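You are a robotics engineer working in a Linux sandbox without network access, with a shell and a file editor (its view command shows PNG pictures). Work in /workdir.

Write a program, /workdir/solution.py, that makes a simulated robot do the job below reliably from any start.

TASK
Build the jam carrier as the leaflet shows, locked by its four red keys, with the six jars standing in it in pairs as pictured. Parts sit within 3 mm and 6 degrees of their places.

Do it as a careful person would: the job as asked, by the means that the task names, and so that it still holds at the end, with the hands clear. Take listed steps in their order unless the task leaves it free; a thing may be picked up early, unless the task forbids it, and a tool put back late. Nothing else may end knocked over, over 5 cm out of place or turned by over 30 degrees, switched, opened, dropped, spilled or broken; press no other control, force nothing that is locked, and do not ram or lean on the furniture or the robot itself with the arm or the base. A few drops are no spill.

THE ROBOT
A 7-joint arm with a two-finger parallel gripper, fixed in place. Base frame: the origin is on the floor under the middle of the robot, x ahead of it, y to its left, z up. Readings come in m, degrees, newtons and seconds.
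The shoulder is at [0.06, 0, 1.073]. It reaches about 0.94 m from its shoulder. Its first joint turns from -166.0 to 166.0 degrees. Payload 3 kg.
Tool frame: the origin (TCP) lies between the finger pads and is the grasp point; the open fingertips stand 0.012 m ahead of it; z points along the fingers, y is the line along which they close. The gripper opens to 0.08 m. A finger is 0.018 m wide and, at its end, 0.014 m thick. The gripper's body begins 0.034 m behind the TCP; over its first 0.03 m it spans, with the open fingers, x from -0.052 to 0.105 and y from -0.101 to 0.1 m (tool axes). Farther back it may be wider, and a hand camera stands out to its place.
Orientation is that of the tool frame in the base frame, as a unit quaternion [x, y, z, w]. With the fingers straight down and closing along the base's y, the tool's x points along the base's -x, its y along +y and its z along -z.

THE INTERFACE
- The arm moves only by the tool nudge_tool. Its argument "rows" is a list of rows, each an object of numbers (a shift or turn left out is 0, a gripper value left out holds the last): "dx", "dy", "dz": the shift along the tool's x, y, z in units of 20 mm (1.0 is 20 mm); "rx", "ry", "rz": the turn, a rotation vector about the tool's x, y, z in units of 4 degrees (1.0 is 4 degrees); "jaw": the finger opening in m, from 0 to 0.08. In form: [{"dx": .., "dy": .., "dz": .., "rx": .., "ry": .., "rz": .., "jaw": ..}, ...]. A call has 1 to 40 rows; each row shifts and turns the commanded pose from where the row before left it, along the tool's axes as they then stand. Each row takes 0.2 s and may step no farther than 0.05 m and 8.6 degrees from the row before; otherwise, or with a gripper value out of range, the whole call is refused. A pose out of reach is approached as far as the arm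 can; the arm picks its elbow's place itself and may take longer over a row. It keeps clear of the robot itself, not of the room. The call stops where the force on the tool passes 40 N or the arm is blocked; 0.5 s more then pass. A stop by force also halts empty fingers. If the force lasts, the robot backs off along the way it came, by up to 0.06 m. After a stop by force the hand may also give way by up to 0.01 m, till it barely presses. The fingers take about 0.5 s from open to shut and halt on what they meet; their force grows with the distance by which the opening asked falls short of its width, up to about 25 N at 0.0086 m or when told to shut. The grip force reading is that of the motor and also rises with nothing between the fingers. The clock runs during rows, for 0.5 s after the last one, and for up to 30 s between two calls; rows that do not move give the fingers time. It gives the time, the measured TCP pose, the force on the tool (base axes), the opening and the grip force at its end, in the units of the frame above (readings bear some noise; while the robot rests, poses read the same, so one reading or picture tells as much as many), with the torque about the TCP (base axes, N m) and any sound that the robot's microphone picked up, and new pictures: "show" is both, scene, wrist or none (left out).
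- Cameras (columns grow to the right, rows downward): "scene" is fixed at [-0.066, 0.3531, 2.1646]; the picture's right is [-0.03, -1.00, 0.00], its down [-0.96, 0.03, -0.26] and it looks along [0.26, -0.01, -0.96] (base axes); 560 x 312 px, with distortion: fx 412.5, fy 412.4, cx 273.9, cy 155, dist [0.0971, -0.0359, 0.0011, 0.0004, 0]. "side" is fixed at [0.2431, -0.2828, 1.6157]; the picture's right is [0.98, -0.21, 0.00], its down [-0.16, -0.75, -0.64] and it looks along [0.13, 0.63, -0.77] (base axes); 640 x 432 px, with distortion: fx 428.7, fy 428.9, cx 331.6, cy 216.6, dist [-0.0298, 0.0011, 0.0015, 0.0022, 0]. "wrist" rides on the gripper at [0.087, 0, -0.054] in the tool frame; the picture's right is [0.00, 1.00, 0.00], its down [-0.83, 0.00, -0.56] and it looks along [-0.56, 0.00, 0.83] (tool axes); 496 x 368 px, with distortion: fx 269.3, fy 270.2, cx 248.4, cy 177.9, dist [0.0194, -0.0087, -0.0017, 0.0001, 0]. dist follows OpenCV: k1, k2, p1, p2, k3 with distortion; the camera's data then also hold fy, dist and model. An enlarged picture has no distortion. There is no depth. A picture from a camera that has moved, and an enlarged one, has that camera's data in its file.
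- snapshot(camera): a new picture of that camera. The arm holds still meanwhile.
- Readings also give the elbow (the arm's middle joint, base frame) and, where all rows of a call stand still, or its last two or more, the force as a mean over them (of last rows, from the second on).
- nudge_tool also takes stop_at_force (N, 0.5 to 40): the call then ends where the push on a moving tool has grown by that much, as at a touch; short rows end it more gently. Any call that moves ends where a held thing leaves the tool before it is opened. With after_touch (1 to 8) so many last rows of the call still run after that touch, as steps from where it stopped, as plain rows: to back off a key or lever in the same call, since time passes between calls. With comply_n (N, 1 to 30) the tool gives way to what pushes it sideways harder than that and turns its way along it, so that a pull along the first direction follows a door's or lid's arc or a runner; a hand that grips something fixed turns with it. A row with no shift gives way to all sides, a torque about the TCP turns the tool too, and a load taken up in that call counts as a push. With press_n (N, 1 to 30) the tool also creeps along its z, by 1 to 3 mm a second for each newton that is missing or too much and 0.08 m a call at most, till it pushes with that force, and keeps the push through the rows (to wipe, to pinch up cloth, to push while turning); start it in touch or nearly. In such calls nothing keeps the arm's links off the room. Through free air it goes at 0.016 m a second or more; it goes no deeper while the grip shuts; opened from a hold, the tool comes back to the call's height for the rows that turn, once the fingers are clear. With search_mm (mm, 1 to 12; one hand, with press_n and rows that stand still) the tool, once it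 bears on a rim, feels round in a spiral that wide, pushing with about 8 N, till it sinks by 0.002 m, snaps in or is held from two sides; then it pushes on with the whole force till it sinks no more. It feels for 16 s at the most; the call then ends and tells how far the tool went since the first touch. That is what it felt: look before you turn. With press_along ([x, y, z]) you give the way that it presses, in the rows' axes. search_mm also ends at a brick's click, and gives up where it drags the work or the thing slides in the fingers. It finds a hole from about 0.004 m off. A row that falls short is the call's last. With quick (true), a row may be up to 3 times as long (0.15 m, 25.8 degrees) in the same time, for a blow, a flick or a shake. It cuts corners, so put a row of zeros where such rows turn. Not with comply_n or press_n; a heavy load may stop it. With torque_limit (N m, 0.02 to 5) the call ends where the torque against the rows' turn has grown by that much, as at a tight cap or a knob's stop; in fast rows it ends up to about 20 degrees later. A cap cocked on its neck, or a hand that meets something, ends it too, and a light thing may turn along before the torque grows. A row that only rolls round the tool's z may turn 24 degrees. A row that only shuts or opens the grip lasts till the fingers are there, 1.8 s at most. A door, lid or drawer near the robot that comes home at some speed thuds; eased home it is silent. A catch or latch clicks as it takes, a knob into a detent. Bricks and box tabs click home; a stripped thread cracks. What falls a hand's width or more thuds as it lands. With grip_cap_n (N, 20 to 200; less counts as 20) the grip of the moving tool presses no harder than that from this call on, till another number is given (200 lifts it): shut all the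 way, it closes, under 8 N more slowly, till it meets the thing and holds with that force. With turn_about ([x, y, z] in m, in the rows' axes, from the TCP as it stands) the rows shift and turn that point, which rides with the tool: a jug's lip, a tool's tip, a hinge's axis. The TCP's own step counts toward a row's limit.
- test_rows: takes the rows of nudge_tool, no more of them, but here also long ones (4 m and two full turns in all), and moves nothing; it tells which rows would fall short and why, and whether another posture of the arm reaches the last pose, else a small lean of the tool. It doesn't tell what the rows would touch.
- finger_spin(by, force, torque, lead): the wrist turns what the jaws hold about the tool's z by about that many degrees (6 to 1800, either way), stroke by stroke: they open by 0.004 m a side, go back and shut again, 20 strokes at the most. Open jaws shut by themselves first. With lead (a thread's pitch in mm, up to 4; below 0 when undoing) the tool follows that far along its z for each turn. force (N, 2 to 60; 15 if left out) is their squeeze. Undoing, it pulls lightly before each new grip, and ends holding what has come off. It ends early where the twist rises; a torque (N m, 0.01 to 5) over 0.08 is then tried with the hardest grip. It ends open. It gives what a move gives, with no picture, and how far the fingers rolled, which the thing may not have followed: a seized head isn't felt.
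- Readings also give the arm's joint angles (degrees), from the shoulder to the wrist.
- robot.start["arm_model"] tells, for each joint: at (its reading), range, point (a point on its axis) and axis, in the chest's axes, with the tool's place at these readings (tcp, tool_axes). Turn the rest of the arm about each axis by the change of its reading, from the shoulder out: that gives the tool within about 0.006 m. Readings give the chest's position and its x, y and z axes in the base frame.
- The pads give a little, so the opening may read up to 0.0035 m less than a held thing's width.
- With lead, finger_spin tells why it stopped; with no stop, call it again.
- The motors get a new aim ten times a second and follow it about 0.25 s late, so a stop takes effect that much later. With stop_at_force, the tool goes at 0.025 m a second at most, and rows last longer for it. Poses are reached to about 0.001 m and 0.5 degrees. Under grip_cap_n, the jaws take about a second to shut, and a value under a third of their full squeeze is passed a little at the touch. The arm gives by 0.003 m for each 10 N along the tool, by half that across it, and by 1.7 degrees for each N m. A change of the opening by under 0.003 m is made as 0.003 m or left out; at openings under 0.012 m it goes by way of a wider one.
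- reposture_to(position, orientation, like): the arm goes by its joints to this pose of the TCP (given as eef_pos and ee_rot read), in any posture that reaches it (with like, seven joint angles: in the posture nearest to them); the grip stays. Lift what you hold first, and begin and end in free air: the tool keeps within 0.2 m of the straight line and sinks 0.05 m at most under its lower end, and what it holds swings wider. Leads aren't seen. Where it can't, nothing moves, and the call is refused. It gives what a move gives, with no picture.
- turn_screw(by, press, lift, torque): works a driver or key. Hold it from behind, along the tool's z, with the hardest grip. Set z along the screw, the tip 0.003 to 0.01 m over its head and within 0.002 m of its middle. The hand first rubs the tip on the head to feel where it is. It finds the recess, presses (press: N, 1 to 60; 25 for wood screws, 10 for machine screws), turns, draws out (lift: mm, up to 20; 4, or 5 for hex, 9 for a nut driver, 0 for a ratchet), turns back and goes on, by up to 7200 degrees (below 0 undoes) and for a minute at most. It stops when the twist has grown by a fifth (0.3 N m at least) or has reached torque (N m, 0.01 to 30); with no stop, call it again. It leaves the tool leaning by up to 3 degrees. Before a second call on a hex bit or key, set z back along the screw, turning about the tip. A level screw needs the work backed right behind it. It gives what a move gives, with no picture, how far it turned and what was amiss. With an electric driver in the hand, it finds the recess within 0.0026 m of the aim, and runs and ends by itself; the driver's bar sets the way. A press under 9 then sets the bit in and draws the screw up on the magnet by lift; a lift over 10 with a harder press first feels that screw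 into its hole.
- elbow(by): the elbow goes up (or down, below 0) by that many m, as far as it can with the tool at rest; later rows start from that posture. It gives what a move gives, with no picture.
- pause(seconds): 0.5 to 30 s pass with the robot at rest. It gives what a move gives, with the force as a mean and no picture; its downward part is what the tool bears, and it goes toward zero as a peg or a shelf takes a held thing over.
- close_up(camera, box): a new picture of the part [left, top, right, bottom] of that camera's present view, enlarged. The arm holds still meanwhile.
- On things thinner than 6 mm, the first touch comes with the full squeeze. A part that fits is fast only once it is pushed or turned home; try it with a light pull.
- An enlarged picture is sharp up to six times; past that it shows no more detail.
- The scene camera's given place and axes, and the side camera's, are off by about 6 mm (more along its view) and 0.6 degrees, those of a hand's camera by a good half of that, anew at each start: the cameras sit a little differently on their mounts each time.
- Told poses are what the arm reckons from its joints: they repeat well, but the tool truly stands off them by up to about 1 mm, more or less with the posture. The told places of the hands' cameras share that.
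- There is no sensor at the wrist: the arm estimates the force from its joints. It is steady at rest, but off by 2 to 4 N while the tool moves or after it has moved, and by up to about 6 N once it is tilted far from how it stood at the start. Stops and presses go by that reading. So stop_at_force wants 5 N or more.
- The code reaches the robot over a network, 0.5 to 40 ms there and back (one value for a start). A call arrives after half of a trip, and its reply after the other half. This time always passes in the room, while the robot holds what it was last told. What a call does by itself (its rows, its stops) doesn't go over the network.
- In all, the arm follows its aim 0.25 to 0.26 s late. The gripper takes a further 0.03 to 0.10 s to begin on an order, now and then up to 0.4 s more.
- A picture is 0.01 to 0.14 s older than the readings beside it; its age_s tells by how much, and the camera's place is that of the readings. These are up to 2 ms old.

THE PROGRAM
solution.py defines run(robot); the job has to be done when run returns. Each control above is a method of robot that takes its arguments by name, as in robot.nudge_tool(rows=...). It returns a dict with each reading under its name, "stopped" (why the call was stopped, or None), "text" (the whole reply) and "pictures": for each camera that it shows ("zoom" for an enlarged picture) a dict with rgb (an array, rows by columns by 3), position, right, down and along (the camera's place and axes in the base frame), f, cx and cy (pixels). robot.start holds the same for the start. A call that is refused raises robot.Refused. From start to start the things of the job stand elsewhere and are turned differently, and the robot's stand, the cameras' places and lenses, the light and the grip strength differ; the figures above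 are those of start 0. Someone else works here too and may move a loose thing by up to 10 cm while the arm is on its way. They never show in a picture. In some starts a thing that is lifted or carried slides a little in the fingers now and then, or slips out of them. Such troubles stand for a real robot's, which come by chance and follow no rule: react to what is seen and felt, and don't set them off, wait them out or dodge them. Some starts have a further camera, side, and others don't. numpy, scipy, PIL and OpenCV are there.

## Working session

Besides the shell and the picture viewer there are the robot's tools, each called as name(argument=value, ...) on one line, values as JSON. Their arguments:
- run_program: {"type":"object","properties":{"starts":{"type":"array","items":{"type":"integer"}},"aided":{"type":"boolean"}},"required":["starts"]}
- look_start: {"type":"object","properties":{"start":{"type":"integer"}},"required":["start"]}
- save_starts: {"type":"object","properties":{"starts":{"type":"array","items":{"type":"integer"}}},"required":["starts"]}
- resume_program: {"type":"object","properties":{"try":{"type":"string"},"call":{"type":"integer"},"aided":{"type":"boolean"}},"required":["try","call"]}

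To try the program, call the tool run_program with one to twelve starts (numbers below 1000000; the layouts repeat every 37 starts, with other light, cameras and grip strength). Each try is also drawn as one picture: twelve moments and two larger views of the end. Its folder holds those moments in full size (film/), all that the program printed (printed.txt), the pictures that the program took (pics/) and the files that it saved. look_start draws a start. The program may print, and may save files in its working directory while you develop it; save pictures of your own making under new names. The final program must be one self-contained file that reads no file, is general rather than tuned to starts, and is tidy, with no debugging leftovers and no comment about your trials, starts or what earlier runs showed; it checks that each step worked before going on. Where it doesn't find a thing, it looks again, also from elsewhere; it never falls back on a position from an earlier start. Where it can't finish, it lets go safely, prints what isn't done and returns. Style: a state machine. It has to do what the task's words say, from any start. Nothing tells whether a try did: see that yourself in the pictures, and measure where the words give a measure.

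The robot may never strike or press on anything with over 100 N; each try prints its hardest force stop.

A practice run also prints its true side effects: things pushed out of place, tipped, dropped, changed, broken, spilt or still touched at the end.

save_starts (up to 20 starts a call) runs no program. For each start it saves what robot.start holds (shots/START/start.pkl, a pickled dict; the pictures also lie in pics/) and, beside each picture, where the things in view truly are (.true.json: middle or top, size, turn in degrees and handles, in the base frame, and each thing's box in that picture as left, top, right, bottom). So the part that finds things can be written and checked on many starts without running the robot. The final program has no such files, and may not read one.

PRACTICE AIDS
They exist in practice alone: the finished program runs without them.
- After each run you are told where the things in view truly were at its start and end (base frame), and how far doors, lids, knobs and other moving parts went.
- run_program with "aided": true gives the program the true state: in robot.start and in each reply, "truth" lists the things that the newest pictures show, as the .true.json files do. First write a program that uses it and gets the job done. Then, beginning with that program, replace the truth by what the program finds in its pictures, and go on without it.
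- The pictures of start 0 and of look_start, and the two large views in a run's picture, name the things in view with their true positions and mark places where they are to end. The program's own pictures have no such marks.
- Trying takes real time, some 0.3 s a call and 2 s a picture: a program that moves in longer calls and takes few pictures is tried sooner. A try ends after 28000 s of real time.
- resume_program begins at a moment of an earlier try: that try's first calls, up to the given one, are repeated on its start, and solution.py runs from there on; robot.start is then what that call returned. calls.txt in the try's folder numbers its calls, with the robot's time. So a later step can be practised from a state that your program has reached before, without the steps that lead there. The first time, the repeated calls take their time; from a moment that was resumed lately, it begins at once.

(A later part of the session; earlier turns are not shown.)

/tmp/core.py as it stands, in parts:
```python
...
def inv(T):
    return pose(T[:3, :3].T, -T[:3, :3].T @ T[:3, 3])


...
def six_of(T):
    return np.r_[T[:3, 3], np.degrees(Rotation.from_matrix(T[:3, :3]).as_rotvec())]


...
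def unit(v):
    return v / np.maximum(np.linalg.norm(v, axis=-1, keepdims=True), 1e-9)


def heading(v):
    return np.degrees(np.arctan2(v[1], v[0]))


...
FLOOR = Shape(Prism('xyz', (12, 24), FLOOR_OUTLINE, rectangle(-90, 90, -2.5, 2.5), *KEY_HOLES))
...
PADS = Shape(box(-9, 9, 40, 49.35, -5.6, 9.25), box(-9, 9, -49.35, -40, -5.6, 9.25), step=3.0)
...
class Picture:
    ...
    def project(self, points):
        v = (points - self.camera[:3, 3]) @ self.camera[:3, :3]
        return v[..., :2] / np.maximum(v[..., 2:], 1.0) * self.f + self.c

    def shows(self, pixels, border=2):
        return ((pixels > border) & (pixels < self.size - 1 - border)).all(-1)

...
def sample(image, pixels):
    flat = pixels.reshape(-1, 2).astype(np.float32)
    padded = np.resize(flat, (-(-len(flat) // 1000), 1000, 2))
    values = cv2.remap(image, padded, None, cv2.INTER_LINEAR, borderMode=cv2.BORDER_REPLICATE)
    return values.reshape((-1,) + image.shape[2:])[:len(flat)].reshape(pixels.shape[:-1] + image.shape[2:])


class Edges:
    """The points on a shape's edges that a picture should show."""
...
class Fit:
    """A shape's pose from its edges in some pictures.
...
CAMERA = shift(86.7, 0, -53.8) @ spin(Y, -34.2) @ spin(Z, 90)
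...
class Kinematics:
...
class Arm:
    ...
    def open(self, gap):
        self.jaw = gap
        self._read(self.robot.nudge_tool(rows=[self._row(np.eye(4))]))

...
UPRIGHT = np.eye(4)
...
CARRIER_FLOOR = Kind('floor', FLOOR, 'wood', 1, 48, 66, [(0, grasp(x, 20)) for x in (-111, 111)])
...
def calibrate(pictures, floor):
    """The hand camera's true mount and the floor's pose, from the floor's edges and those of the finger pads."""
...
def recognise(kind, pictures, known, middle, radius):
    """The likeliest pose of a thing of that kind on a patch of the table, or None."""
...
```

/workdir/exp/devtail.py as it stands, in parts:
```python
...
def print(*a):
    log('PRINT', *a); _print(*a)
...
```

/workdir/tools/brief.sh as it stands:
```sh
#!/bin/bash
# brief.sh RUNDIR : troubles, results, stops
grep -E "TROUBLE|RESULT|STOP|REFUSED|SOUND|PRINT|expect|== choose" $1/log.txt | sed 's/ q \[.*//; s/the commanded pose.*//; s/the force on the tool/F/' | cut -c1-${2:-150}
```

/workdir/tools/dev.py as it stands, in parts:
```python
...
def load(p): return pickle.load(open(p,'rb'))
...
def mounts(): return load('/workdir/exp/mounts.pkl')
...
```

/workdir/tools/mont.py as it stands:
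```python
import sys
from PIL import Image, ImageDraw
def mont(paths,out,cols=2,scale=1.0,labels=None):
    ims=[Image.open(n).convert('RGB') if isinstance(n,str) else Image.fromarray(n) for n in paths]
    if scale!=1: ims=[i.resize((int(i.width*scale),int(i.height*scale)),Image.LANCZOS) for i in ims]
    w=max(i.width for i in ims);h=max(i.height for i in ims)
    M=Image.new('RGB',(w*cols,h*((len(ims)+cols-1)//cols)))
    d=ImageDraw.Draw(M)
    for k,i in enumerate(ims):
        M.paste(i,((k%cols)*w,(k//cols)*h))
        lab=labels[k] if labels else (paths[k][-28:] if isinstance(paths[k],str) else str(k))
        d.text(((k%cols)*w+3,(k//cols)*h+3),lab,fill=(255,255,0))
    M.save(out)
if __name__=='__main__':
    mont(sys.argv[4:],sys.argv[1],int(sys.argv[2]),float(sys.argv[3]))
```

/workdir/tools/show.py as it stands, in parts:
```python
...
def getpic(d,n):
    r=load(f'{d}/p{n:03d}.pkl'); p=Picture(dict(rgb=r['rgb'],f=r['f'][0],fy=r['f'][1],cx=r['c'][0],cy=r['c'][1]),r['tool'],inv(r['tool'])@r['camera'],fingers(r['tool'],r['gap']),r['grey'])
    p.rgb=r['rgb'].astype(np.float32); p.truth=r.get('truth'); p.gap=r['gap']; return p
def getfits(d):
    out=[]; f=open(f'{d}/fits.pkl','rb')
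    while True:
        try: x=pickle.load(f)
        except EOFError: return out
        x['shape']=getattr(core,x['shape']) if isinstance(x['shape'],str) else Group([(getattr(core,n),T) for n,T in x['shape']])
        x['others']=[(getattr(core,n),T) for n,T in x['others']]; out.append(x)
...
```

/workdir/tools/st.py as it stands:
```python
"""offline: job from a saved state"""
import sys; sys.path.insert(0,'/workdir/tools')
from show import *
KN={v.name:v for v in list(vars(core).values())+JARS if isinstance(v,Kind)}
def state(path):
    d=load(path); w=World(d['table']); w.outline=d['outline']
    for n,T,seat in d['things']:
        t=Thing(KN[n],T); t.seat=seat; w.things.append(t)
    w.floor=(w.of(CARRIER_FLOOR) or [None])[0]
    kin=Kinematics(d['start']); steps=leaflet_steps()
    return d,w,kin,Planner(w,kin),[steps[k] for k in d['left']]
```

View /workdir/pics/m.png

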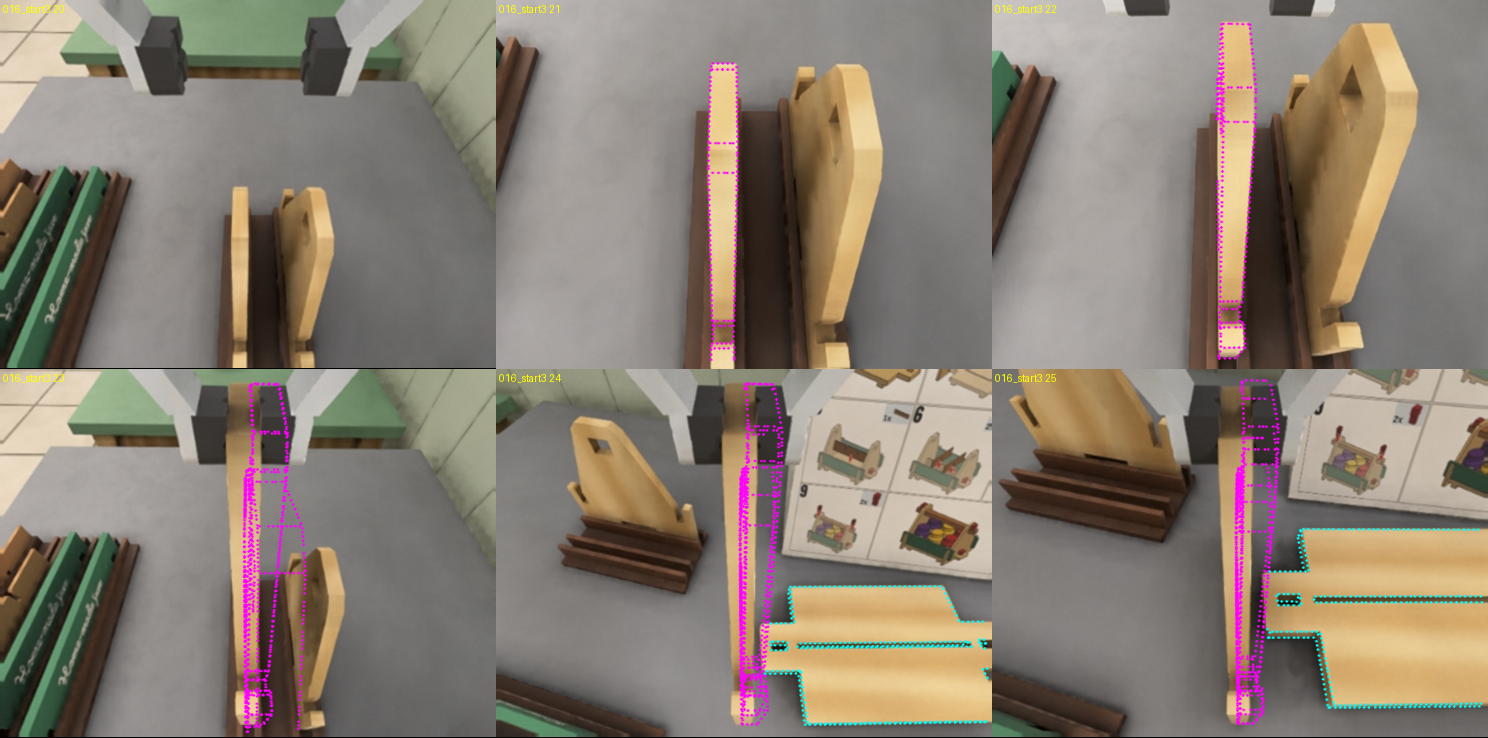

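```bash
cd /workdir; cat tools/dev.py | head -60; head -16 runs/016_start3/log.txt | cut -c1-160; cat > /tmp/c.py <<'E'
import sys; sys.path.insert(0,'/workdir/tools')
from st import *
np.set_printoptions(precision=2,suppress=True,linewidth=200)
for r in ['016_start3','016_start1','016_start6']:
    d=load(f'runs/{r}/state_end.pkl'); print(r,six_of(inv(CAMERA)@d['mount']),d['table'])
d='runs/016_start3'
pics=[getpic(d,n) for n in range(1,9)]
for p in pics: p.camera=p.tool@CAMERA
still=copy.copy(pics[0]); still.rgb,still.maps=np.median([p.rgb for p in pics],0),{}
still.tool,still.camera,still.in_front=np.eye(4),CAMERA,[]
f=Fit(PADS,UPRIGHT,[still],(4,4,4,.3,.3,.3)); print(f.six,f.support,f.seen,[p.gap for p in pics])
im=cv2.resize(still.rgb.astype(np.uint8),None,fx=2,fy=2)
for T,c in ((UPRIGHT,(255,0,0)),(f.pose,(0,255,0))):
    for q in Edges(still,PADS,T,spacing=2.0).pixels: cv2.circle(im,tuple((q*2+.5).astype(int)),1,c,-1)
cv2.imwrite('pics/m.png',im[::-1,::-1,::-1][:300])
E
python /tmp/c.py
```

```text
import glob,pickle,sys,os,time
import numpy as np
_src=''.join(open(f).read() for f in sorted(glob.glob('/workdir/src/*.py')))
open('/tmp/core.py','w').write(_src)
sys.path.insert(0,'/tmp'); sys.path.insert(0,'/workdir/tools')
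from core import *
import core
from mont import mont
np.set_printoptions(precision=2,suppress=True,linewidth=200)
STARTS=[1,2,3,4,5,6,8,11,13,16,17,19]
def load(p): return pickle.load(open(p,'rb'))
def campose(d):
    return pose(Rotation.from_matrix(np.c_[d['right'],d['down'],d['along']]).as_matrix(),np.array(d['position'])*1000)
def toolpose(d): return pose(d['R'],np.array(d['eef'])*1000)
def overlay(pic,bodies,scale=2,others=(),col=(0,255,255)):
    im=cv2.resize(np.clip(pic.rgb,0,255).astype(np.uint8),None,fx=scale,fy=scale,interpolation=cv2.INTER_CUBIC)
    for shape,T in bodies:
        e=Edges(pic,shape,T,[o for o in others if o[1] is not T],spacing=3.0)
        for p,o in zip(e.pixels,e.outline):
            cv2.circle(im,tuple(((p+0.5)*scale*16-8).astype(int)),10,col if o else (255,0,255),-1,cv2.LINE_AA,4)
    return im
def truthpose(t,z0):
    return shift(t['centre'][0]*1000,t['centre'][1]*1000,z0)@spin(Z,t['yaw'])
_a=np.radians(34.22); NOM=pose(np.array([[0,1,0],[-np.cos(_a),0,-np.sin(_a)],[-np.sin(_a),0,np.cos(_a)]]).T,(86.7,0,-53.8))
def mounts(): return load('/workdir/exp/mounts.pkl')
def pic7(s,n):
    d=load(f'/workdir/runs/007_start{s}/{n}.pkl'); return Picture(d,toolpose(d),mounts()[s],fingers(toolpose(d),80),GREY[s])
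def truth7(s,name,z0=740):
    return [truthpose(t,z0) for t in load(f'/workdir/runs/007_start{s}/truth.pkl') if t['name']==name]
def rectify(p,T,ur,vr,s=4,grid=10):
    u=np.arange(ur[0]*s,ur[1]*s)/s; v=np.arange(vr[1]*s,vr[0]*s,-1)/s
    P=apply(T,np.stack(np.broadcast_arrays(u[None,:],v[:,None],0.),-1))
    px=p.project(P); im=np.clip(sample(p.rgb,px)*p.shows(px,0)[...,None],0,255).astype(np.uint8).copy()
    if grid:
        for a in np.arange(np.ceil(ur[0]/grid)*grid,ur[1],grid):
            for b in np.arange(np.ceil(vr[0]/grid)*grid,vr[1],grid):
                cv2.circle(im,(int((a-ur[0])*s),int((vr[1]-b)*s)),2 if a%(5*grid)==0 and b%(5*grid)==0 else 0,(255,0,0) if a==0 or b==0 else (0,255,255),-1)
    return im
GREY={1:(-.05,.08),2:(.02,-.04),3:(.03,-.01),4:(0,.06),5:(-.01,.03),6:(-.02,.04),8:(-.06,.06),11:(-.02,0),13:(.01,-.04),16:(-.03,.03),17:(-.02,.03),19:(.05,-.02)}
def world7(s):
    """world from the offline recognition of runs/007"""
    w=load('/workdir/exp/W.pkl')[s]; world=World(740)
    for n,k in (('floor',CARRIER_FLOOR),('srack',RACK_OF_SIDES),('ends',RACK_OF_ENDS),('purple',JARS[0]),('yellow',JARS[1]),('red',JARS[2]),('block',KEY_BLOCK),('bar',HANDLE_BAR),('leaf',STANDING_LEAFLET),('key',RED_KEY)):
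        for T in w.get(n,[]): world.add(k,T)
    world.outline=ConvexHull(np.vstack([t.corners[:,:2] for t in world.things])).equations
    return world
COL={'floor':(230,200,120),'rack of the sides':(120,70,40),'rack of the ends':(170,110,60),'tomato jar':(220,40,40),'quince jar':(230,220,40),'damson jar':(150,60,200),'key block':(200,170,120),'bar':(255,140,30),'leaflet':(230,230,230),'key':(255,0,0)}
def plot(world,extra=()):
    a=heading(world.of(STANDING_LEAFLET)[0].pose[:3,3]-(60,0,0)); V=spin(Z,90-a)@shift(-60,0,0)
    im=np.full((350,500,3),60,np.uint8); k=0.4
    def px(P): P=apply(V,P); return np.c_[250+P[:,0]*k,350-(P[:,1]-150)*k].astype(np.int32)
    for r in (400,500,600,700,800): cv2.circle(im,(250,410),int(r*k),(100,100,100))
    for t in world.things:
        if t.kind.name in COL: cv2.fillPoly(im,[cv2.convexHull(px(t.corners)) if t.kind.name!='floor' else px(apply(t.pose,np.c_[FLOOR_OUTLINE,np.zeros(16)]))],COL[t.kind.name])
    for shape,T in extra: cv2.polylines(im,[cv2.convexHull(px(apply(T,shape.corners)))],True,(0,255,255))
    return im
== survey left 19 call 0 t 0 q [14. -36. 0. 151. 0. 65. 14.]
fit sight KEY [9, 10] six [0. 0. -0.1 0. -0.1 -0.] sup 0.44 n 297
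fit sight KEY [11, 12] six [-0.7 -2.9 -2.7 -0.3 0.1 1.1] sup 0.38 n 244
fit sight KEY [13, 14] six [0.1 -0.4 -1.2 -0.3 0.4 -0.6] sup 0.42 n 314
== choose left 19 call 29 t 69.2 q [-50. 18. -4. 121. 11. 36. -54.]
== locate floor call 29 t 69.2 q [-50. 18. -4. 121. 11. 36. -54.]
fit sight FLOOR [16] six [-7.8 6.7 -2.1 -0.2 -0.4 -0.1] sup 0.91 n 212
fit sight FLOOR [16, 17] six [-0.5 0.2 0.4 -0.1 0.2 -0.1] sup 0.72 n 522
== grip floor call 35 t 81.6 q [-3. 42. -0. 100. -1. 37. 23.]
move grip True err [0.7 0.1 0.3] ang 0.15 F [0.6 -1.7 1.] gap 65.9
== drag floor call 37 t 84.7 q [-3. 45. -0. 99. -1. 35. 23.]
== release floor call 38 t 88.4 q [-5. 49. -10. 92. 11. 39. 55.]
== verify floor call 41 t 91.6 q [-4. 38. -12. 94. 9. 48. 56.]
fit see_carrier group [18, 19] six [-0.1 0.1 -1.6 -0.1 -0.1 -0.] sup 0.48 n 486
== choose left 19 call 45 t 96.3 q [-10. 14. -1. 118. 0. 48. -45.]
== locate end call 45 t 96.3 q [-10. 14. -1. 118. 0. 48. -45.]
016_start3 [ 8.2  -6.83 -0.27 -1.15 -1.29 -0.  ] 747.2139247269064
016_start1 [ 1.59 -0.32 -4.21 -0.41 -0.12  0.1 ] 739.9186702380026
016_start6 [-1.06 -0.78  3.03  0.19  0.06  0.12] 739.9056060638417
[ 5.4   1.12 -9.47 -0.19 -0.07  0.04] 0.9520265176611915 52 [80.0, 80.0, 80.0, 80.0, 80.0, 80.0, 80.0, 80.0]
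```

View /workdir/pics/m.png

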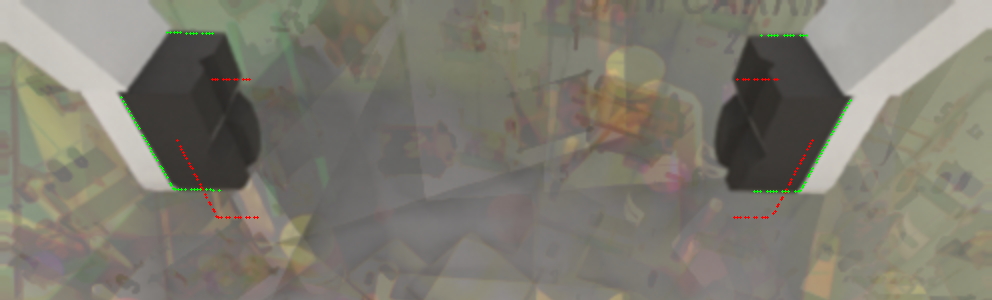

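```bash
cd /workdir; cat > /tmp/c.py <<'E'
import sys; sys.path.insert(0,'/workdir/tools')
from st import *
np.set_printoptions(precision=2,suppress=True,linewidth=200)
for s,m in mounts().items(): print(s,six_of(inv(CAMERA)@m))
d='runs/016_start3'
pics=[getpic(d,n) for n in range(1,9)]
for p in pics: p.camera=p.tool@CAMERA
st=load(d+'/state_0029.pkl'); kin=Kinematics(st['start'])
fl=[T for n,T,_ in st['things'] if n=='floor'][0]
floor=recognise(CARRIER_FLOOR,pics[:5],[],np.r_[fl[:2,3],740],650); print(six_of(floor),six_of(fl))
for p in pics:
    f=Fit(FLOOR,floor,[p],(5,5,6,1,1,1)); print(f.six,round(f.support,2),f.seen)
m,fl=calibrate(pics,floor); print(six_of(inv(CAMERA)@m),six_of(fl))
E
python /tmp/c.py
```

```text
1 [ 1.82 -0.22 -4.22 -0.38 -0.23  0.12]
2 [-4.16  0.97  6.96 -0.31  0.37  0.29]
3 [-0.64 -0.57 10.74  0.2  -0.33 -0.1 ]
4 [ 5.3  -4.72  0.8   0.17  0.25 -0.15]
5 [-2.38 -3.96  6.37  0.07  0.21 -0.07]
6 [-1.2  -0.68  3.04  0.25  0.1   0.08]
8 [-1.12  0.78  1.78 -0.18  0.57 -0.08]
11 [ 1.57  0.39  0.03 -0.2   0.14  0.17]
13 [-1.07  1.53  1.79  0.09  0.44 -0.18]
16 [-2.58  0.62 -4.56 -0.44  0.42 -0.03]
17 [-1.99 -3.63 -4.06 -0.14  0.35 -0.24]
19 [-3.   -4.05  4.8  -0.08 -0.14  0.06]
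[623.63  -3.19 744.14  -0.54   0.62 155.24] [624.52  -3.89 747.21  -0.42  -0.36 -25.42]
[ 1.77 -0.1   3.62 -0.29 -0.24 -0.02] 0.68 170
[ 2.17 -0.8   5.06  0.38 -0.06  0.01] 0.9 194
[ 1.27 -2.83  7.05 -0.95 -0.13 -0.12] 0.78 164
[ 0.05 -3.93  6.46 -0.88 -0.15 -0.01] 0.9 77
[0. 0. 0. 0. 0. 0.] 0.0 0
[-1.22 -2.45  5.26 -0.14  0.35  0.11] 0.79 213
[ 3.32  0.37  5.96 -0.74 -0.17 -0.09] 0.69 207
[ 1.7   3.84  6.94 -0.46 -0.81  0.02] 0.79 189
[-0.49 -0.54 10.72  0.21 -0.37 -0.03] [623.87  -4.52 740.17  -0.53   0.62 155.06]
```

```bash
cd /workdir; tools/brief.sh runs/016_start1 130 | head -40; grep -n -B3 -A8 -m1 "RESULT key False" runs/016_start1/log.txt | cut -c1-150
```

```text
== choose left 19 call 20 t 44.9
STOP nudge_tool stopped in row 1: F passed its limit at 40 N (the readings are from after the stop); 
== choose left 19 call 39 t 73.6
== choose left 19 call 58 t 98.7
== choose left 19 call 74 t 122.9
expect 1.2 of 4.0 [-0.5 0.2 0.8 0.2 0.2 -0.1]
expect 1.9 of 3.0 [0.1 -0.2 0.8 0.2 0.5 -0.]
RESULT end True [-0.6 -0.4 0.2 -0. -0.1 0.1] sup 0.78 n 204
== choose left 18 call 111 t 169.9
expect 1.2 of 4.0 [0.5 -0.3 0.8 -0.1 -0.1 0.1]
expect 1.5 of 3.0 [0.1 -0.4 0.6 -0.2 -0.5 -0.1]
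RESULT end True [-0.1 -0.6 0.2 0.1 -0. 0.1] sup 0.79 n 207
== choose left 17 call 142 t 202.9
== choose left 17 call 161 t 224.2
expect 0.7 of 3.0 [-0.2 0.6 0.1 0.3 -0.1 -0.2]
RESULT key True [0.2 0.9 -0.7 0. -0.2 0.2] sup 0.70 n 5
== choose left 16 call 190 t 265.0
== choose left 16 call 209 t 287.3
expect 1.0 of 3.0 [0.5 -0.1 0.8 0.1 -0. -0.1]
RESULT key False [-0.4 0. -0.1 0.1 -0.5 -0.1] sup 0.34 n 11
TROUBLE the key is not in its place call 243 pic 75
== choose left 16 call 253 t 350.7
== choose left 16 call 272 t 377.8
STOP nudge_tool stopped in row 6: F passed its limit at 46 N (the readings are from after the stop); 
TROUBLE the hand did not get through: stopped in row 6: F passed its limit at 46 N (the readings are from after the stop); the com
STOP nudge_tool stopped in row 5: F passed its limit at 44 N (the readings are from after the stop); 
TROUBLE the hand did not get through: stopped in row 5: F passed its limit at 44 N (the readings are from after the stop); the com
STOP nudge_tool stopped in row 5: F passed its limit at 44 N (the readings are from after the stop); 
TROUBLE the hand did not get through: stopped in row 5: F passed its limit at 44 N (the readings are from after the stop); the com
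STOP nudge_tool stopped in row 5: F passed its limit at 43 N (the readings are from after the stop); 
TROUBLE the hand did not get through: stopped in row 5: F passed its limit at 43 N (the readings are from after the stop); the com
STOP nudge_tool stopped in row 5: F passed its limit at 43 N (the readings are from after the stop); 
TROUBLE the hand did not get through: stopped in row 5: F passed its limit at 43 N (the readings are from after the stop); the com
STOP nudge_tool stopped in row 6: F passed its limit at 46 N (the readings are from after the stop); 
TROUBLE the hand did not get through: stopped in row 6: F passed its limit at 46 N (the readings are from after the stop); the com
STOP nudge_tool stopped in row 5: F passed its limit at 43 N (the readings are from after the stop); 
TROUBLE the hand did not get through: stopped in row 5: F passed its limit at 43 N (the readings are from after the stop); the com
PRINT Stopped because the hand did not get through: stopped in row 5: F passed its limit at 43 N (the readings are from after the 
184-fit measure KEY [74, 75] six [0.4 -0. -0.1 -0.1 0.5 -0.1] sup 0.34 n 11
185-fit measure KEY [74, 75] six [0.6 0.2 -1.1 -0.8 -0.4 -2.7] sup 0.39 n 10
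186-fit measure KEY [74, 75] six [-2.5 -3.1 -6.1 1.4 1.3 -5.4] sup 0.38 n 15
187:RESULT key False [-0.4 0. -0.1 0.1 -0.5 -0.1] sup 0.34 n 11
188-TROUBLE the key is not in its place call 243 pic 75
189-== recover key call 243 t 336.2 q [50. 3. 3. 134. -0. 44. -46.]
190-move recover True err [-0.1 0.7 -0.9] ang 0.00 F [-0.4 -0.6 -1.] gap 69.6
191-== search key call 245 t 338.8 q [50. -0. 3. 132. -0. 48. -46.]
192-fit sight KEY [78, 79] six [0.1 -0.2 -0.2 0. -0. 0.5] sup 0.77 n 37
193-== choose left 16 call 253 t 350.7 q [39. 9. 14. 138. 7. 29. -53.]
194-== locate key call 253 t 350.7 q [39. 9. 14. 138. 7. 29. -53.]
195-fit sight KEY [81] six [0.4 -0.1 -1.8 0. 0.2 -0.] sup 0.82 n 98
```

```bash
cd /workdir; tools/brief.sh runs/016_start6 130 | grep -E "RESULT|TROUBLE|STOP" | head -30; grep -n -B22 -A6 "left the tool" runs/016_start6/log.txt | cut -c1-170 | head -40
```

```text
RESULT end True [-1.1 -0.2 0.7 -0.1 0. -0.] sup 0.73 n 216
RESULT end True [0.8 0.2 0.3 -0.1 0. -0.] sup 0.75 n 210
RESULT key True [-0.3 0.2 -0.3 -0. -1.4 0.8] sup 0.47 n 10
RESULT key True [-0.5 0.3 -0.1 0.1 -0.5 -0.2] sup 0.57 n 7
RESULT side True [-0. -0.6 -0.5 -0.8 0. -0.1] sup 0.88 n 205
RESULT side True [0.2 0.1 -0.8 -0.3 -0.3 -0.1] sup 0.73 n 114
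RESULT long divider True [-1.2 -0.5 -0.4 -0.5 -0.3 0.2] sup 0.80 n 102
RESULT short divider True [0.5 0.1 -0.8 -0.8 0. 0.] sup 0.84 n 83
RESULT short divider True [0. -0.5 -1.4 -0.3 0.2 -0.3] sup 0.92 n 65
RESULT quince jar True [0.4 0.2 -0.9 1.5 -0.5 0.] sup 0.74 n 73
RESULT quince jar False [4.2 2.5 -1.4 1. -0.3 -0.] sup 0.72 n 73
TROUBLE the quince jar is not in its place call 376 pic 118
RESULT quince jar False [4.4 2.6 -1.2 1. -0.2 -0.] sup 0.73 n 73
TROUBLE the quince jar is not in its place call 420 pic 132
STOP nudge_tool stopped in row 2: the held thing left the tool; 
TROUBLE the hand did not get through: stopped in row 2: the held thing left the tool; 
TROUBLE no way is found to bring the quince jar to its place call 439 pic 137
TROUBLE no way is found to bring the quince jar to its place call 441 pic 137
TROUBLE no way is found to bring the quince jar to its place call 443 pic 137
TROUBLE no way is found to bring the quince jar to its place call 445 pic 137
TROUBLE no way is found to bring the quince jar to its place call 447 pic 137
346-fit see_carrier group [129] six [0.9 0.7 1.2 -0.2 0.1 0.1] sup 0.67 n 431
347-fit see_held LID [130] six [0.3 0.1 -0.2 0. 0.1 -0.] sup 0.50 n 108
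348-fit see_held LID [130] six [-7.2 0.2 7.8 0. 11.9 0.] sup 0.53 n 107
349-fit see_held LID [130] six [-2.6 -0. 10.8 0.1 41.4 -0.] sup 0.37 n 103
350-fit see_carrier group [130] six [-0.5 -0.3 0.8 -0.2 0.2 -0.3] sup 0.61 n 463
351-move push True err [0. 0. -0.2] ang 0.15 F [0.4 1.1 -0.3] gap 44.5 part-seat [0.1 -0.1 -0.2 -0.1 -0.1 -0.]
352-expect 0.3 of 4.0 [0.1 -0.1 -0.2 -0.1 -0.1 -0.]
353-== release quince jar call 413 t 557.2 q [62. 28. -3. 115. 13. 43. 42.]
354-== verify quince jar call 416 t 560.5 q [62. 18. -3. 114. 10. 54. 45.]
355-fit see_carrier group [131, 132] six [-0.3 0.8 0.5 -0.2 0.2 0.2] sup 0.73 n 966
356-fit measure LID [131, 132] six [-4.6 1.2 -1.2 -0.6 0.8 -0.] sup 0.73 n 73
357-RESULT quince jar False [4.4 2.6 -1.2 1. -0.2 -0.] sup 0.73 n 73
358-TROUBLE the quince jar is not in its place call 420 pic 132
359-== recover quince jar call 420 t 564.9 q [58. 1. -3. 129. 0. 50. -46.]
360-move recover True err [-0.1 0.4 1.] ang 0.14 F [1.6 0.1 -0.4] gap 70.6
361-== choose left 9 call 422 t 567.6 q [58. -1. -2. 127. -0. 55. -45.]
362-== locate quince jar call 422 t 567.6 q [58. -1. -2. 127. -0. 55. -45.]
363-fit sight LID [134] six [-0.6 2. -2.1 0.2 -0.1 0.] sup 0.86 n 146
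364-fit sight LID [134, 135] six [0.3 -0.1 1.5 0.4 -0.3 0.] sup 0.75 n 309
365-== grip quince jar call 428 t 573.2 q [64. 24. -2. 120. 2. 36. -48.]
366-move grip True err [-0.1 0.4 0.2] ang 0.17 F [0.1 -0. 2.3] gap 60.5
367-== lift quince jar call 430 t 576.4 q [63. 27. -2. 120. 2. 33. -48.]
368:STOP nudge_tool stopped in row 2: the held thing left the tool; the commanded pose is now the measured one | clock: 578.8 eef_pos: [0.3378, 0.5127, 0.9336] ee_rot: [0
369-move go False err [-0.4 0. 0.] ang 0.34 F [0.2 -1.2 0.5] gap 0.0
370:TROUBLE the hand did not get through: stopped in row 2: the held thing left the tool; the commanded pose is now the measured one call 432 pic 135
371-== recover quince jar call 432 t 578.8 q [63. 16. -1. 119. 0. 45. -47.]
372-move recover True err [-0.2 -0.3 0.6] ang 0.11 F [-0.5 0.6 0.2] gap 51.2
373-== search quince jar call 435 t 582.1 q [62. 13. -1. 118. 0. 50. -47.]
374-== choose left 9 call 439 t 587.9 q [60. -2. -5. 126. -6. 60. -44.]
375-TROUBLE no way is found to bring the quince jar to its place call 439 pic 137
376-== recover left 9 call 439 t 587.9 q [60. -2. -5. 126. -6. 60. -44.]
```

```bash
cd /workdir; python tools/show.py runs/016_start6 128 129 130 131 132 136r runs/016_start1 74 75 73 c3; sed -n 1,30p runs/016_start1/log.txt | grep -B6 -A3 STOP | cut -c1-200
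```

```text
== choose left 19 call 20 t 44.9 q [23. 12. -6. 132. 13. 31. -56.]
== locate damson jar call 20 t 44.9 q [23. 12. -6. 132. 13. 31. -56.]
fit sight LID [12] six [2.6 -1.1 -3.3 -0.1 -0.1 0.] sup 0.78 n 142
fit sight LID [12, 13] six [0.4 0. 0.5 -0.1 -0.5 0.] sup 0.72 n 304
== grip damson jar call 26 t 60.7 q [54. 43. -13. 92. 12. 45. 42.]
move grip True err [-0.4 -1. -0.1] ang 0.38 F [-0.6 0.6 2.] gap 59.9
STOP nudge_tool stopped in row 1: the force on the tool passed its limit at 40 N (the readings are from after the stop); the commanded pose is now the measured one | clock: 63.2 eef_pos: [0.5654, 0.47
== lift damson jar call 28 t 63.2 q [54. 46. -12. 91. 12. 44. 42.]
== carry damson jar call 30 t 65.6 q [55. 36. -14. 92. 10. 53. 43.]
fit see_held LID [14] six [-0.9 -0. -1.8 0. 1.9 0.] sup 0.66 n 115
```

View /workdir/pics/m.png

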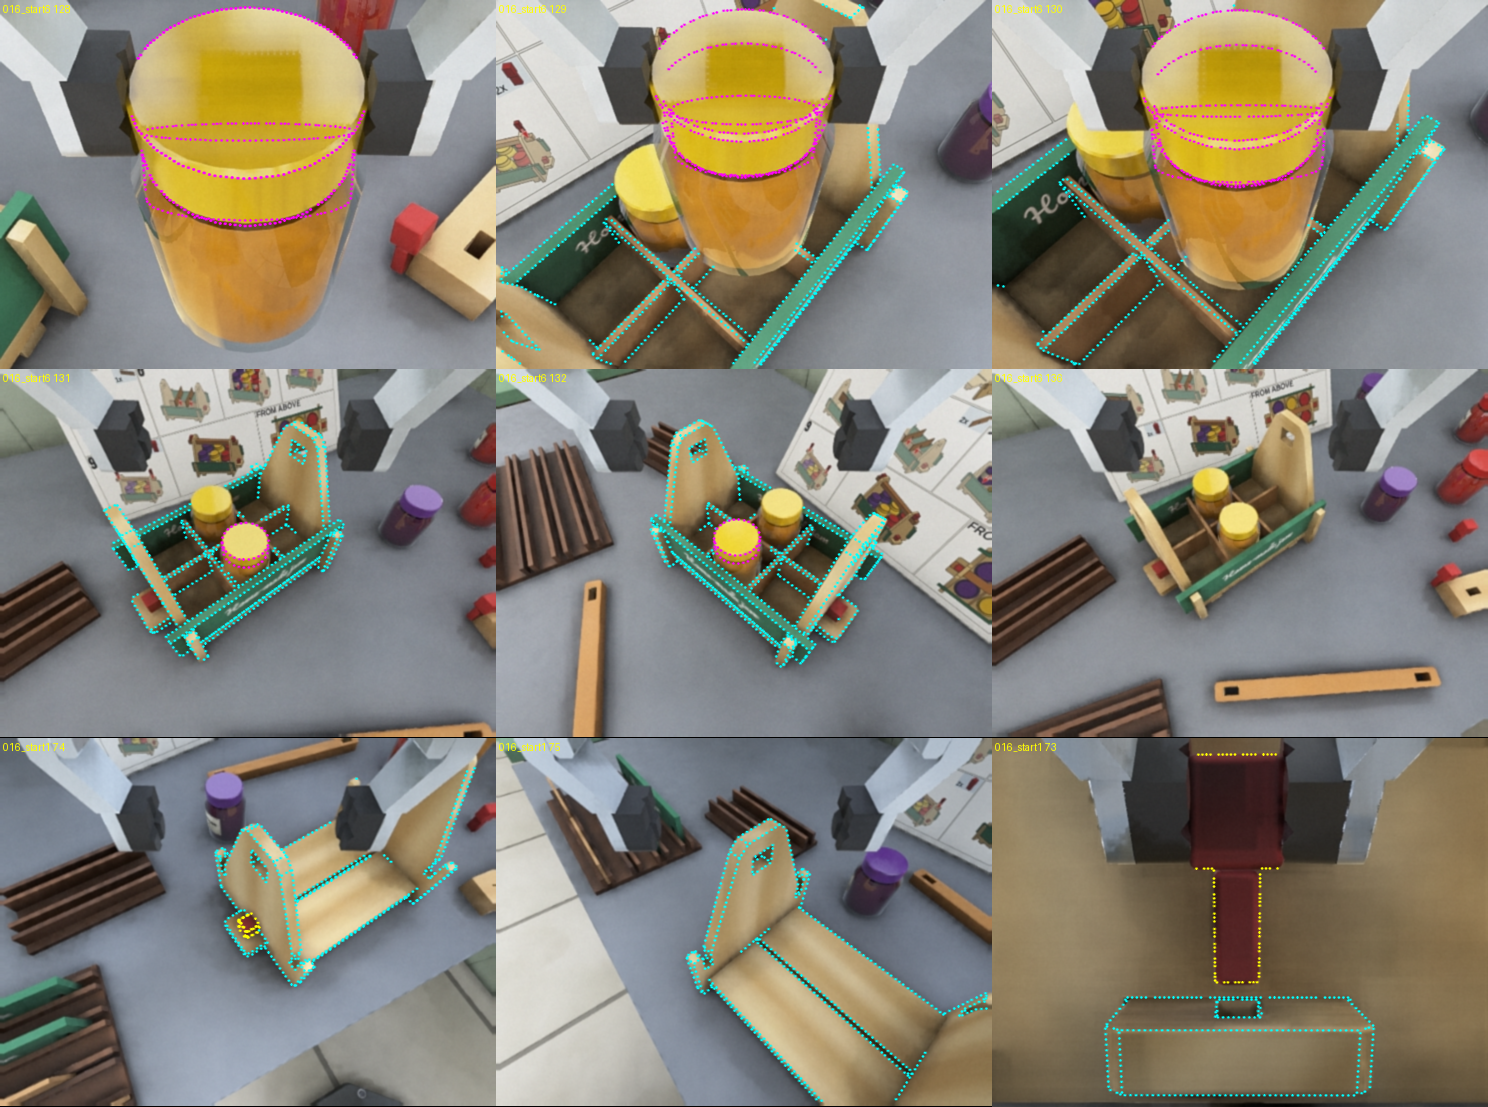

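```bash
cd /workdir; sed -n '/== choose left 10/,$p' runs/016_start6/log.txt | grep -E "fit (sight|see_held|measure)|== (grip|stand)" | cut -c1-110 | head -42; ls runs/016_start6 | grep -v '^p[0-9]' | head -40 | tr '\n' ' '; grep -i "jar" runs/016_start6/*.txt | grep -v log.txt | head -5; python - <<'E'
import json,glob
for f in glob.glob('/workdir/shots/6/pics/*scene*.true.json'):
    for t in json.load(open(f))['things'] if isinstance(json.load(open(f)),dict) else json.load(open(f)):
        if 'jar' in t['name']: print(t)
E
```

```text
fit sight LID [104] six [0.9 -0.9 -3. -0. -0. 0.] sup 0.84 n 149
fit sight LID [104, 105] six [0.1 -0. 1.8 -0.2 -0.2 0.] sup 0.61 n 312
== grip quince jar call 334 t 455.3 q [47. 39. -15. 100. 14. 42. 62.]
fit see_held LID [106] six [-1.7 0.1 -0.8 0. 1.5 0.] sup 0.56 n 110
fit see_held LID [106] six [-1.8 0.1 -0.7 -0. 1.6 0.] sup 0.56 n 110
fit see_held LID [106] six [-10.4 -0.1 16.7 -0. 29.2 0.] sup 0.43 n 122
== stand_jar quince jar call 340 t 468.2 q [46. 27. 16. 102. -7. 52. -103.]
fit see_held LID [107] six [0. -0. 0.1 0. 0.2 0.] sup 0.62 n 68
fit see_held LID [107] six [0. -0. 0.1 0. 0.2 0.] sup 0.62 n 68
fit see_held LID [107] six [-2.9 0.1 12.3 -0. 23.1 0.] sup 0.24 n 71
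fit see_held LID [108] six [-0.1 -0.1 0. 0. 0.1 -0.] sup 0.63 n 88
fit see_held LID [108] six [-0.1 -0.1 0. 0. 0.1 -0.] sup 0.63 n 88
fit see_held LID [108] six [-19.4 0.1 25. -0. 23. 0.] sup 0.45 n 89
fit measure LID [109, 110] six [-0.1 -0.6 -0.9 1.3 -1. 0.] sup 0.74 n 73
fit sight LID [112] six [1.1 -0.9 -3.5 -0.1 -0. -0.] sup 0.84 n 150
fit sight LID [112, 113] six [0. 0. 0.8 -0.2 -0.1 -0.] sup 0.80 n 314
== grip quince jar call 357 t 493.9 q [43. 42. -23. 97. 32. 46. 77.]
fit see_held LID [114] six [0.3 0.1 -1. 0. -0.3 0.] sup 0.52 n 121
fit see_held LID [114] six [-1.6 0.2 0.1 0. -1.7 0.] sup 0.60 n 121
fit see_held LID [114] six [-5.8 -0. 12.6 -0. 36.8 0.] sup 0.26 n 118
== stand_jar quince jar call 365 t 503.5 q [57. 18. 2. 114. 7. 54. 46.]
fit see_held LID [115] six [-1.8 -0.1 0.9 0. -1.1 -0.] sup 0.49 n 100
fit see_held LID [115] six [-3.8 -0. 2.9 0. 5.5 0.] sup 0.48 n 96
fit see_held LID [115] six [-15.4 -0.2 25. -0. 38.9 -0.] sup 0.32 n 94
fit see_held LID [116] six [0. 0.1 -0. -0. -0.1 -0.] sup 0.50 n 106
fit see_held LID [116] six [-7.4 0.2 8. 0. 11.9 0.] sup 0.51 n 107
fit see_held LID [116] six [-15.5 0.1 21.7 0. 34.4 -0.] sup 0.38 n 102
fit measure LID [117, 118] six [-4.4 1.1 -1.4 -0.6 0.9 -0.] sup 0.72 n 73
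fit sight LID [120] six [-0.5 1.5 -2.2 0.2 -0.1 0.] sup 0.87 n 146
fit sight LID [120, 121] six [0.1 -0. 0.9 0.3 -0.2 0.] sup 0.81 n 306
== grip quince jar call 384 t 524.3 q [58. 24. 4. 120. -2. 36. -45.]
fit see_held LID [122] six [-1.3 0.1 -1.1 -0. 1.4 0.] sup 0.63 n 111
fit see_held LID [122] six [-1.2 0.1 -1.1 -0. 1.6 0.] sup 0.63 n 111
fit see_held LID [122] six [-15.1 -0.1 20.3 0. 26.3 -0.] sup 0.41 n 122
fit see_held LID [123] six [0.2 -0. -0.2 -0. -0. 0.] sup 0.68 n 112
fit sight LID [124] six [0.5 0.1 -2.9 0. -0. -0.] sup 0.86 n 159
fit sight LID [126] six [0.4 -0.4 -0.7 0. -0.2 0.] sup 0.84 n 151
fit sight LID [126, 127] six [-0.2 0.1 1.2 0. -0.2 -0.] sup 0.80 n 315
== grip quince jar call 403 t 545.4 q [57. 12. -7. 144. 17. 29. 44.]
fit see_held LID [128] six [-1.3 0.1 -0. 0. -1.1 0.] sup 0.61 n 121
fit see_held LID [128] six [-1.5 0.1 0.1 0. -1.3 0.] sup 0.61 n 122
fit see_held LID [128] six [-4.5 -0. 12.7 0. 39.1 -0.] sup 0.33 n 121
calls.txt film film.png fits.pkl log.txt pics printed.txt solution.py state_0030.pkl state_0046.pkl state_0078.pkl state_0109.pkl state_0136.pkl state_0171.pkl state_0199.pkl state_0233.pkl state_0261.pkl state_0295.pkl state_0328.pkl state_0351.pkl state_0378.pkl state_0397.pkl state_0422.pkl state_0439.pkl state_0441.pkl state_0443.pkl state_0445.pkl state_0447.pkl state_end.pkl runs/016_start6/printed.txt:Stopped because no way is found to bring the quince jar to its place. Not done: quince jar, damson jar, damson jar, tomato jar, tomato jar, bar, bar, key, key
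{'name': 'damson jam jar', 'centre': [0.72, 0.401, 0.777], 'size': [0.052, 0.052, 0.074], 'yaw': -89.0, 'tilt': 0, 'foot_top_z': [0.74, 0.814], 'box': [329, 94, 345, 115]}
{'name': 'damson jam jar', 'centre': [0.494, 0.338, 0.777], 'size': [0.052, 0.052, 0.074], 'yaw': 84.0, 'tilt': 0, 'foot_top_z': [0.74, 0.814], 'box': [302, 146, 318, 166]}
{'name': 'quince jam jar', 'centre': [0.673, 0.28, 0.777], 'size': [0.052, 0.052, 0.074], 'yaw': 116.0, 'tilt': 0, 'foot_top_z': [0.74, 0.814], 'box': [346, 123, 363, 143]}
```

```bash
cd /workdir; python tools/show.py runs/016_start6 105r 105 113 runs/016_start1 13r 14r 15r c3
```

```text
(no output)
```

View /workdir/pics/m.png

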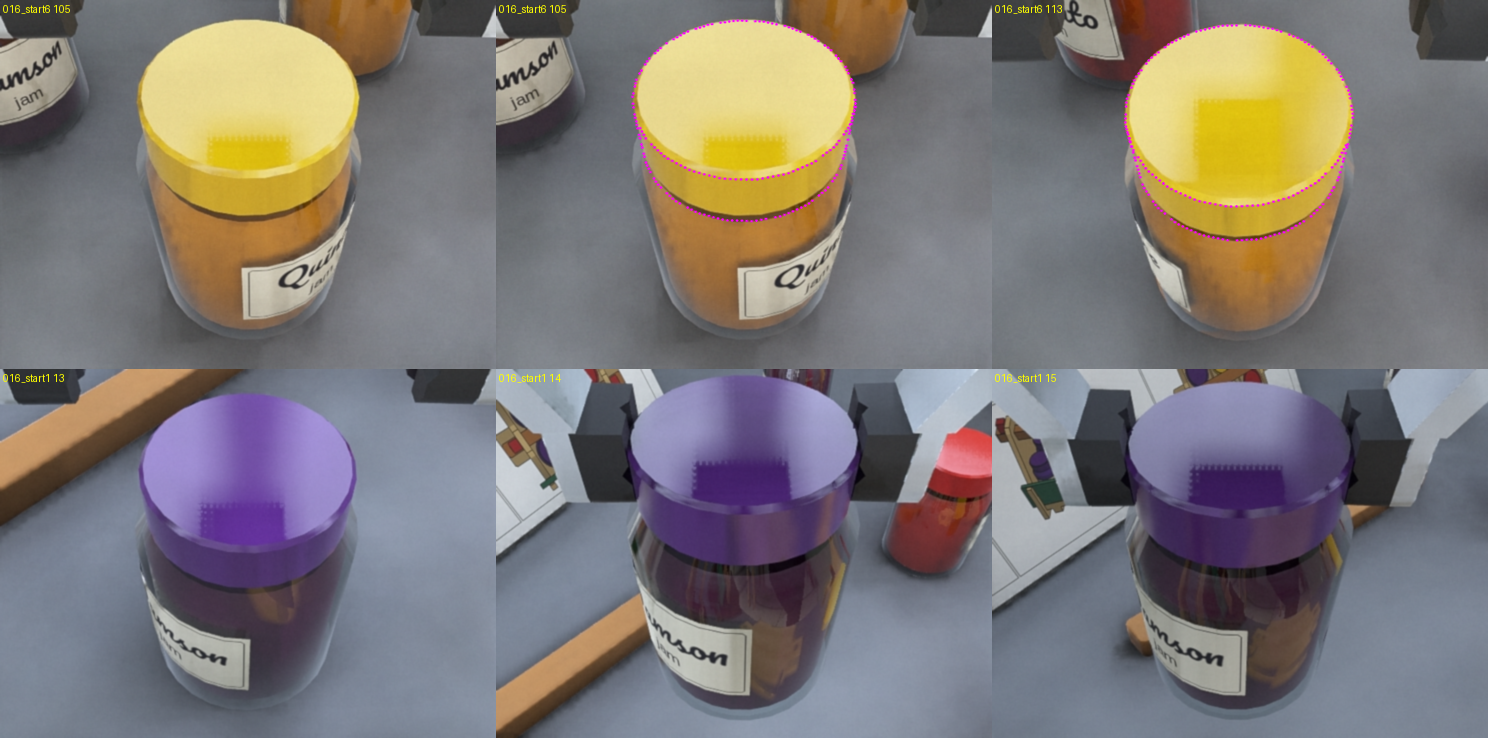

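```bash
cd /workdir; cat > /tmp/j.py <<'E'
import sys; sys.path.insert(0,'/workdir/tools')
from st import *
from scipy.optimize import minimize
def ring(p,c,r,z,arc):
    az=heading(p.camera[:3,3]-np.r_[c,0])
    a=np.radians(az+np.linspace(-arc,arc,60)); P=np.c_[c[0]+r*np.cos(a),c[1]+r*np.sin(a),np.full(60,z)]
    px=p.project(P); t=unit(np.gradient(px,axis=0)); n=t[:,::-1]*(1,-1)
    g=np.linalg.norm(sample(p.rgb,px+n)-sample(p.rgb,px-n),axis=1)
    return np.sqrt(g*p.shows(px)).mean()
rows=[]
for d,ns in (('runs/016_start6',(104,105)),('runs/016_start6',(112,113)),('runs/016_start1',(12,13))):
    f=[x for x in getfits(d) if x['pics']==list(ns)][0]; ps=[getpic(d,n) for n in ns]; t=load(d+'/state_end.pkl')['table']
    c0=f['pose'][:2,3]
    best=min((minimize(lambda v:-sum(ring(p,v[:2],v[2],t+v[3],177) for p in ps),np.r_[c0+np.random.randn(2),r,z],method='Nelder-Mead',options=dict(initial_simplex=np.r_[c0,r,z]+np.vstack([np.zeros(4),np.eye(4)*.7]))) for r in (21.5,22,22.5) for z in (72,74,76)),key=lambda r:r.fun)
    c=best.x[:2]; print(d,ns,'top',best.x-np.r_[c0,0,0],best.fun,'fit z',f['pose'][2,3]-t)
    for name,rs,zs,arc in (('lidbot',np.arange(21,25,.25),np.arange(57,66,.25),62),('foot',np.arange(20,29,.25),np.arange(-4,10,.25),66)):
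        S=np.array([[sum(ring(p,c,r,t+z,arc) for p in ps) for z in zs] for r in rs])
        from scipy.ndimage import maximum_filter
        pk=np.argwhere((S==maximum_filter(S,7))); pk=sorted(pk,key=lambda k:-S[tuple(k)])[:4]
        print('  ',name,[(rs[i],zs[j],round(S[i,j],1)) for i,j in pk])
E
python /tmp/j.py | sed 's/np.float[0-9]*//g'
```

```text
runs/016_start6 (104, 105) top [-2.28  1.62 22.16 75.28] -18.777053833007812 fit z -1.2921886285017763
   lidbot [((22.0), (63.0), (17.4)), ((21.5), (60.25), (13.8)), ((24.75), (57.75), (5.1))]
   foot [((25.75), (7.0), (13.1)), ((23.5), (8.5), (10.3)), ((20.75), (1.75), (8.6)), ((20.0), (0.0), (8.5))]
runs/016_start6 (112, 113) top [-0.5   1.57 22.56 73.28] -18.615142822265625 fit z -2.3325329237291044
   lidbot [((22.5), (61.0), (16.6)), ((24.75), (57.75), (5.3)), ((21.0), (65.75), (4.8)), ((24.75), (60.5), (4.6))]
   foot [((26.0), (3.0), (13.7)), ((25.75), (1.75), (13.5)), ((24.0), (5.5), (8.9)), ((23.75), (4.5), (8.8))]
runs/016_start1 (12, 13) top [-1.86  0.16 22.69 72.63] -12.587316513061523 fit z -2.711419643127442
   lidbot [((22.5), (60.0), (12.5)), ((21.0), (65.75), (3.7)), ((24.75), (58.0), (3.3))]
   foot [((24.0), (9.75), (9.7)), ((26.0), (1.0), (9.6)), ((26.5), (4.5), (9.3)), ((26.25), (3.5), (9.3))]
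```

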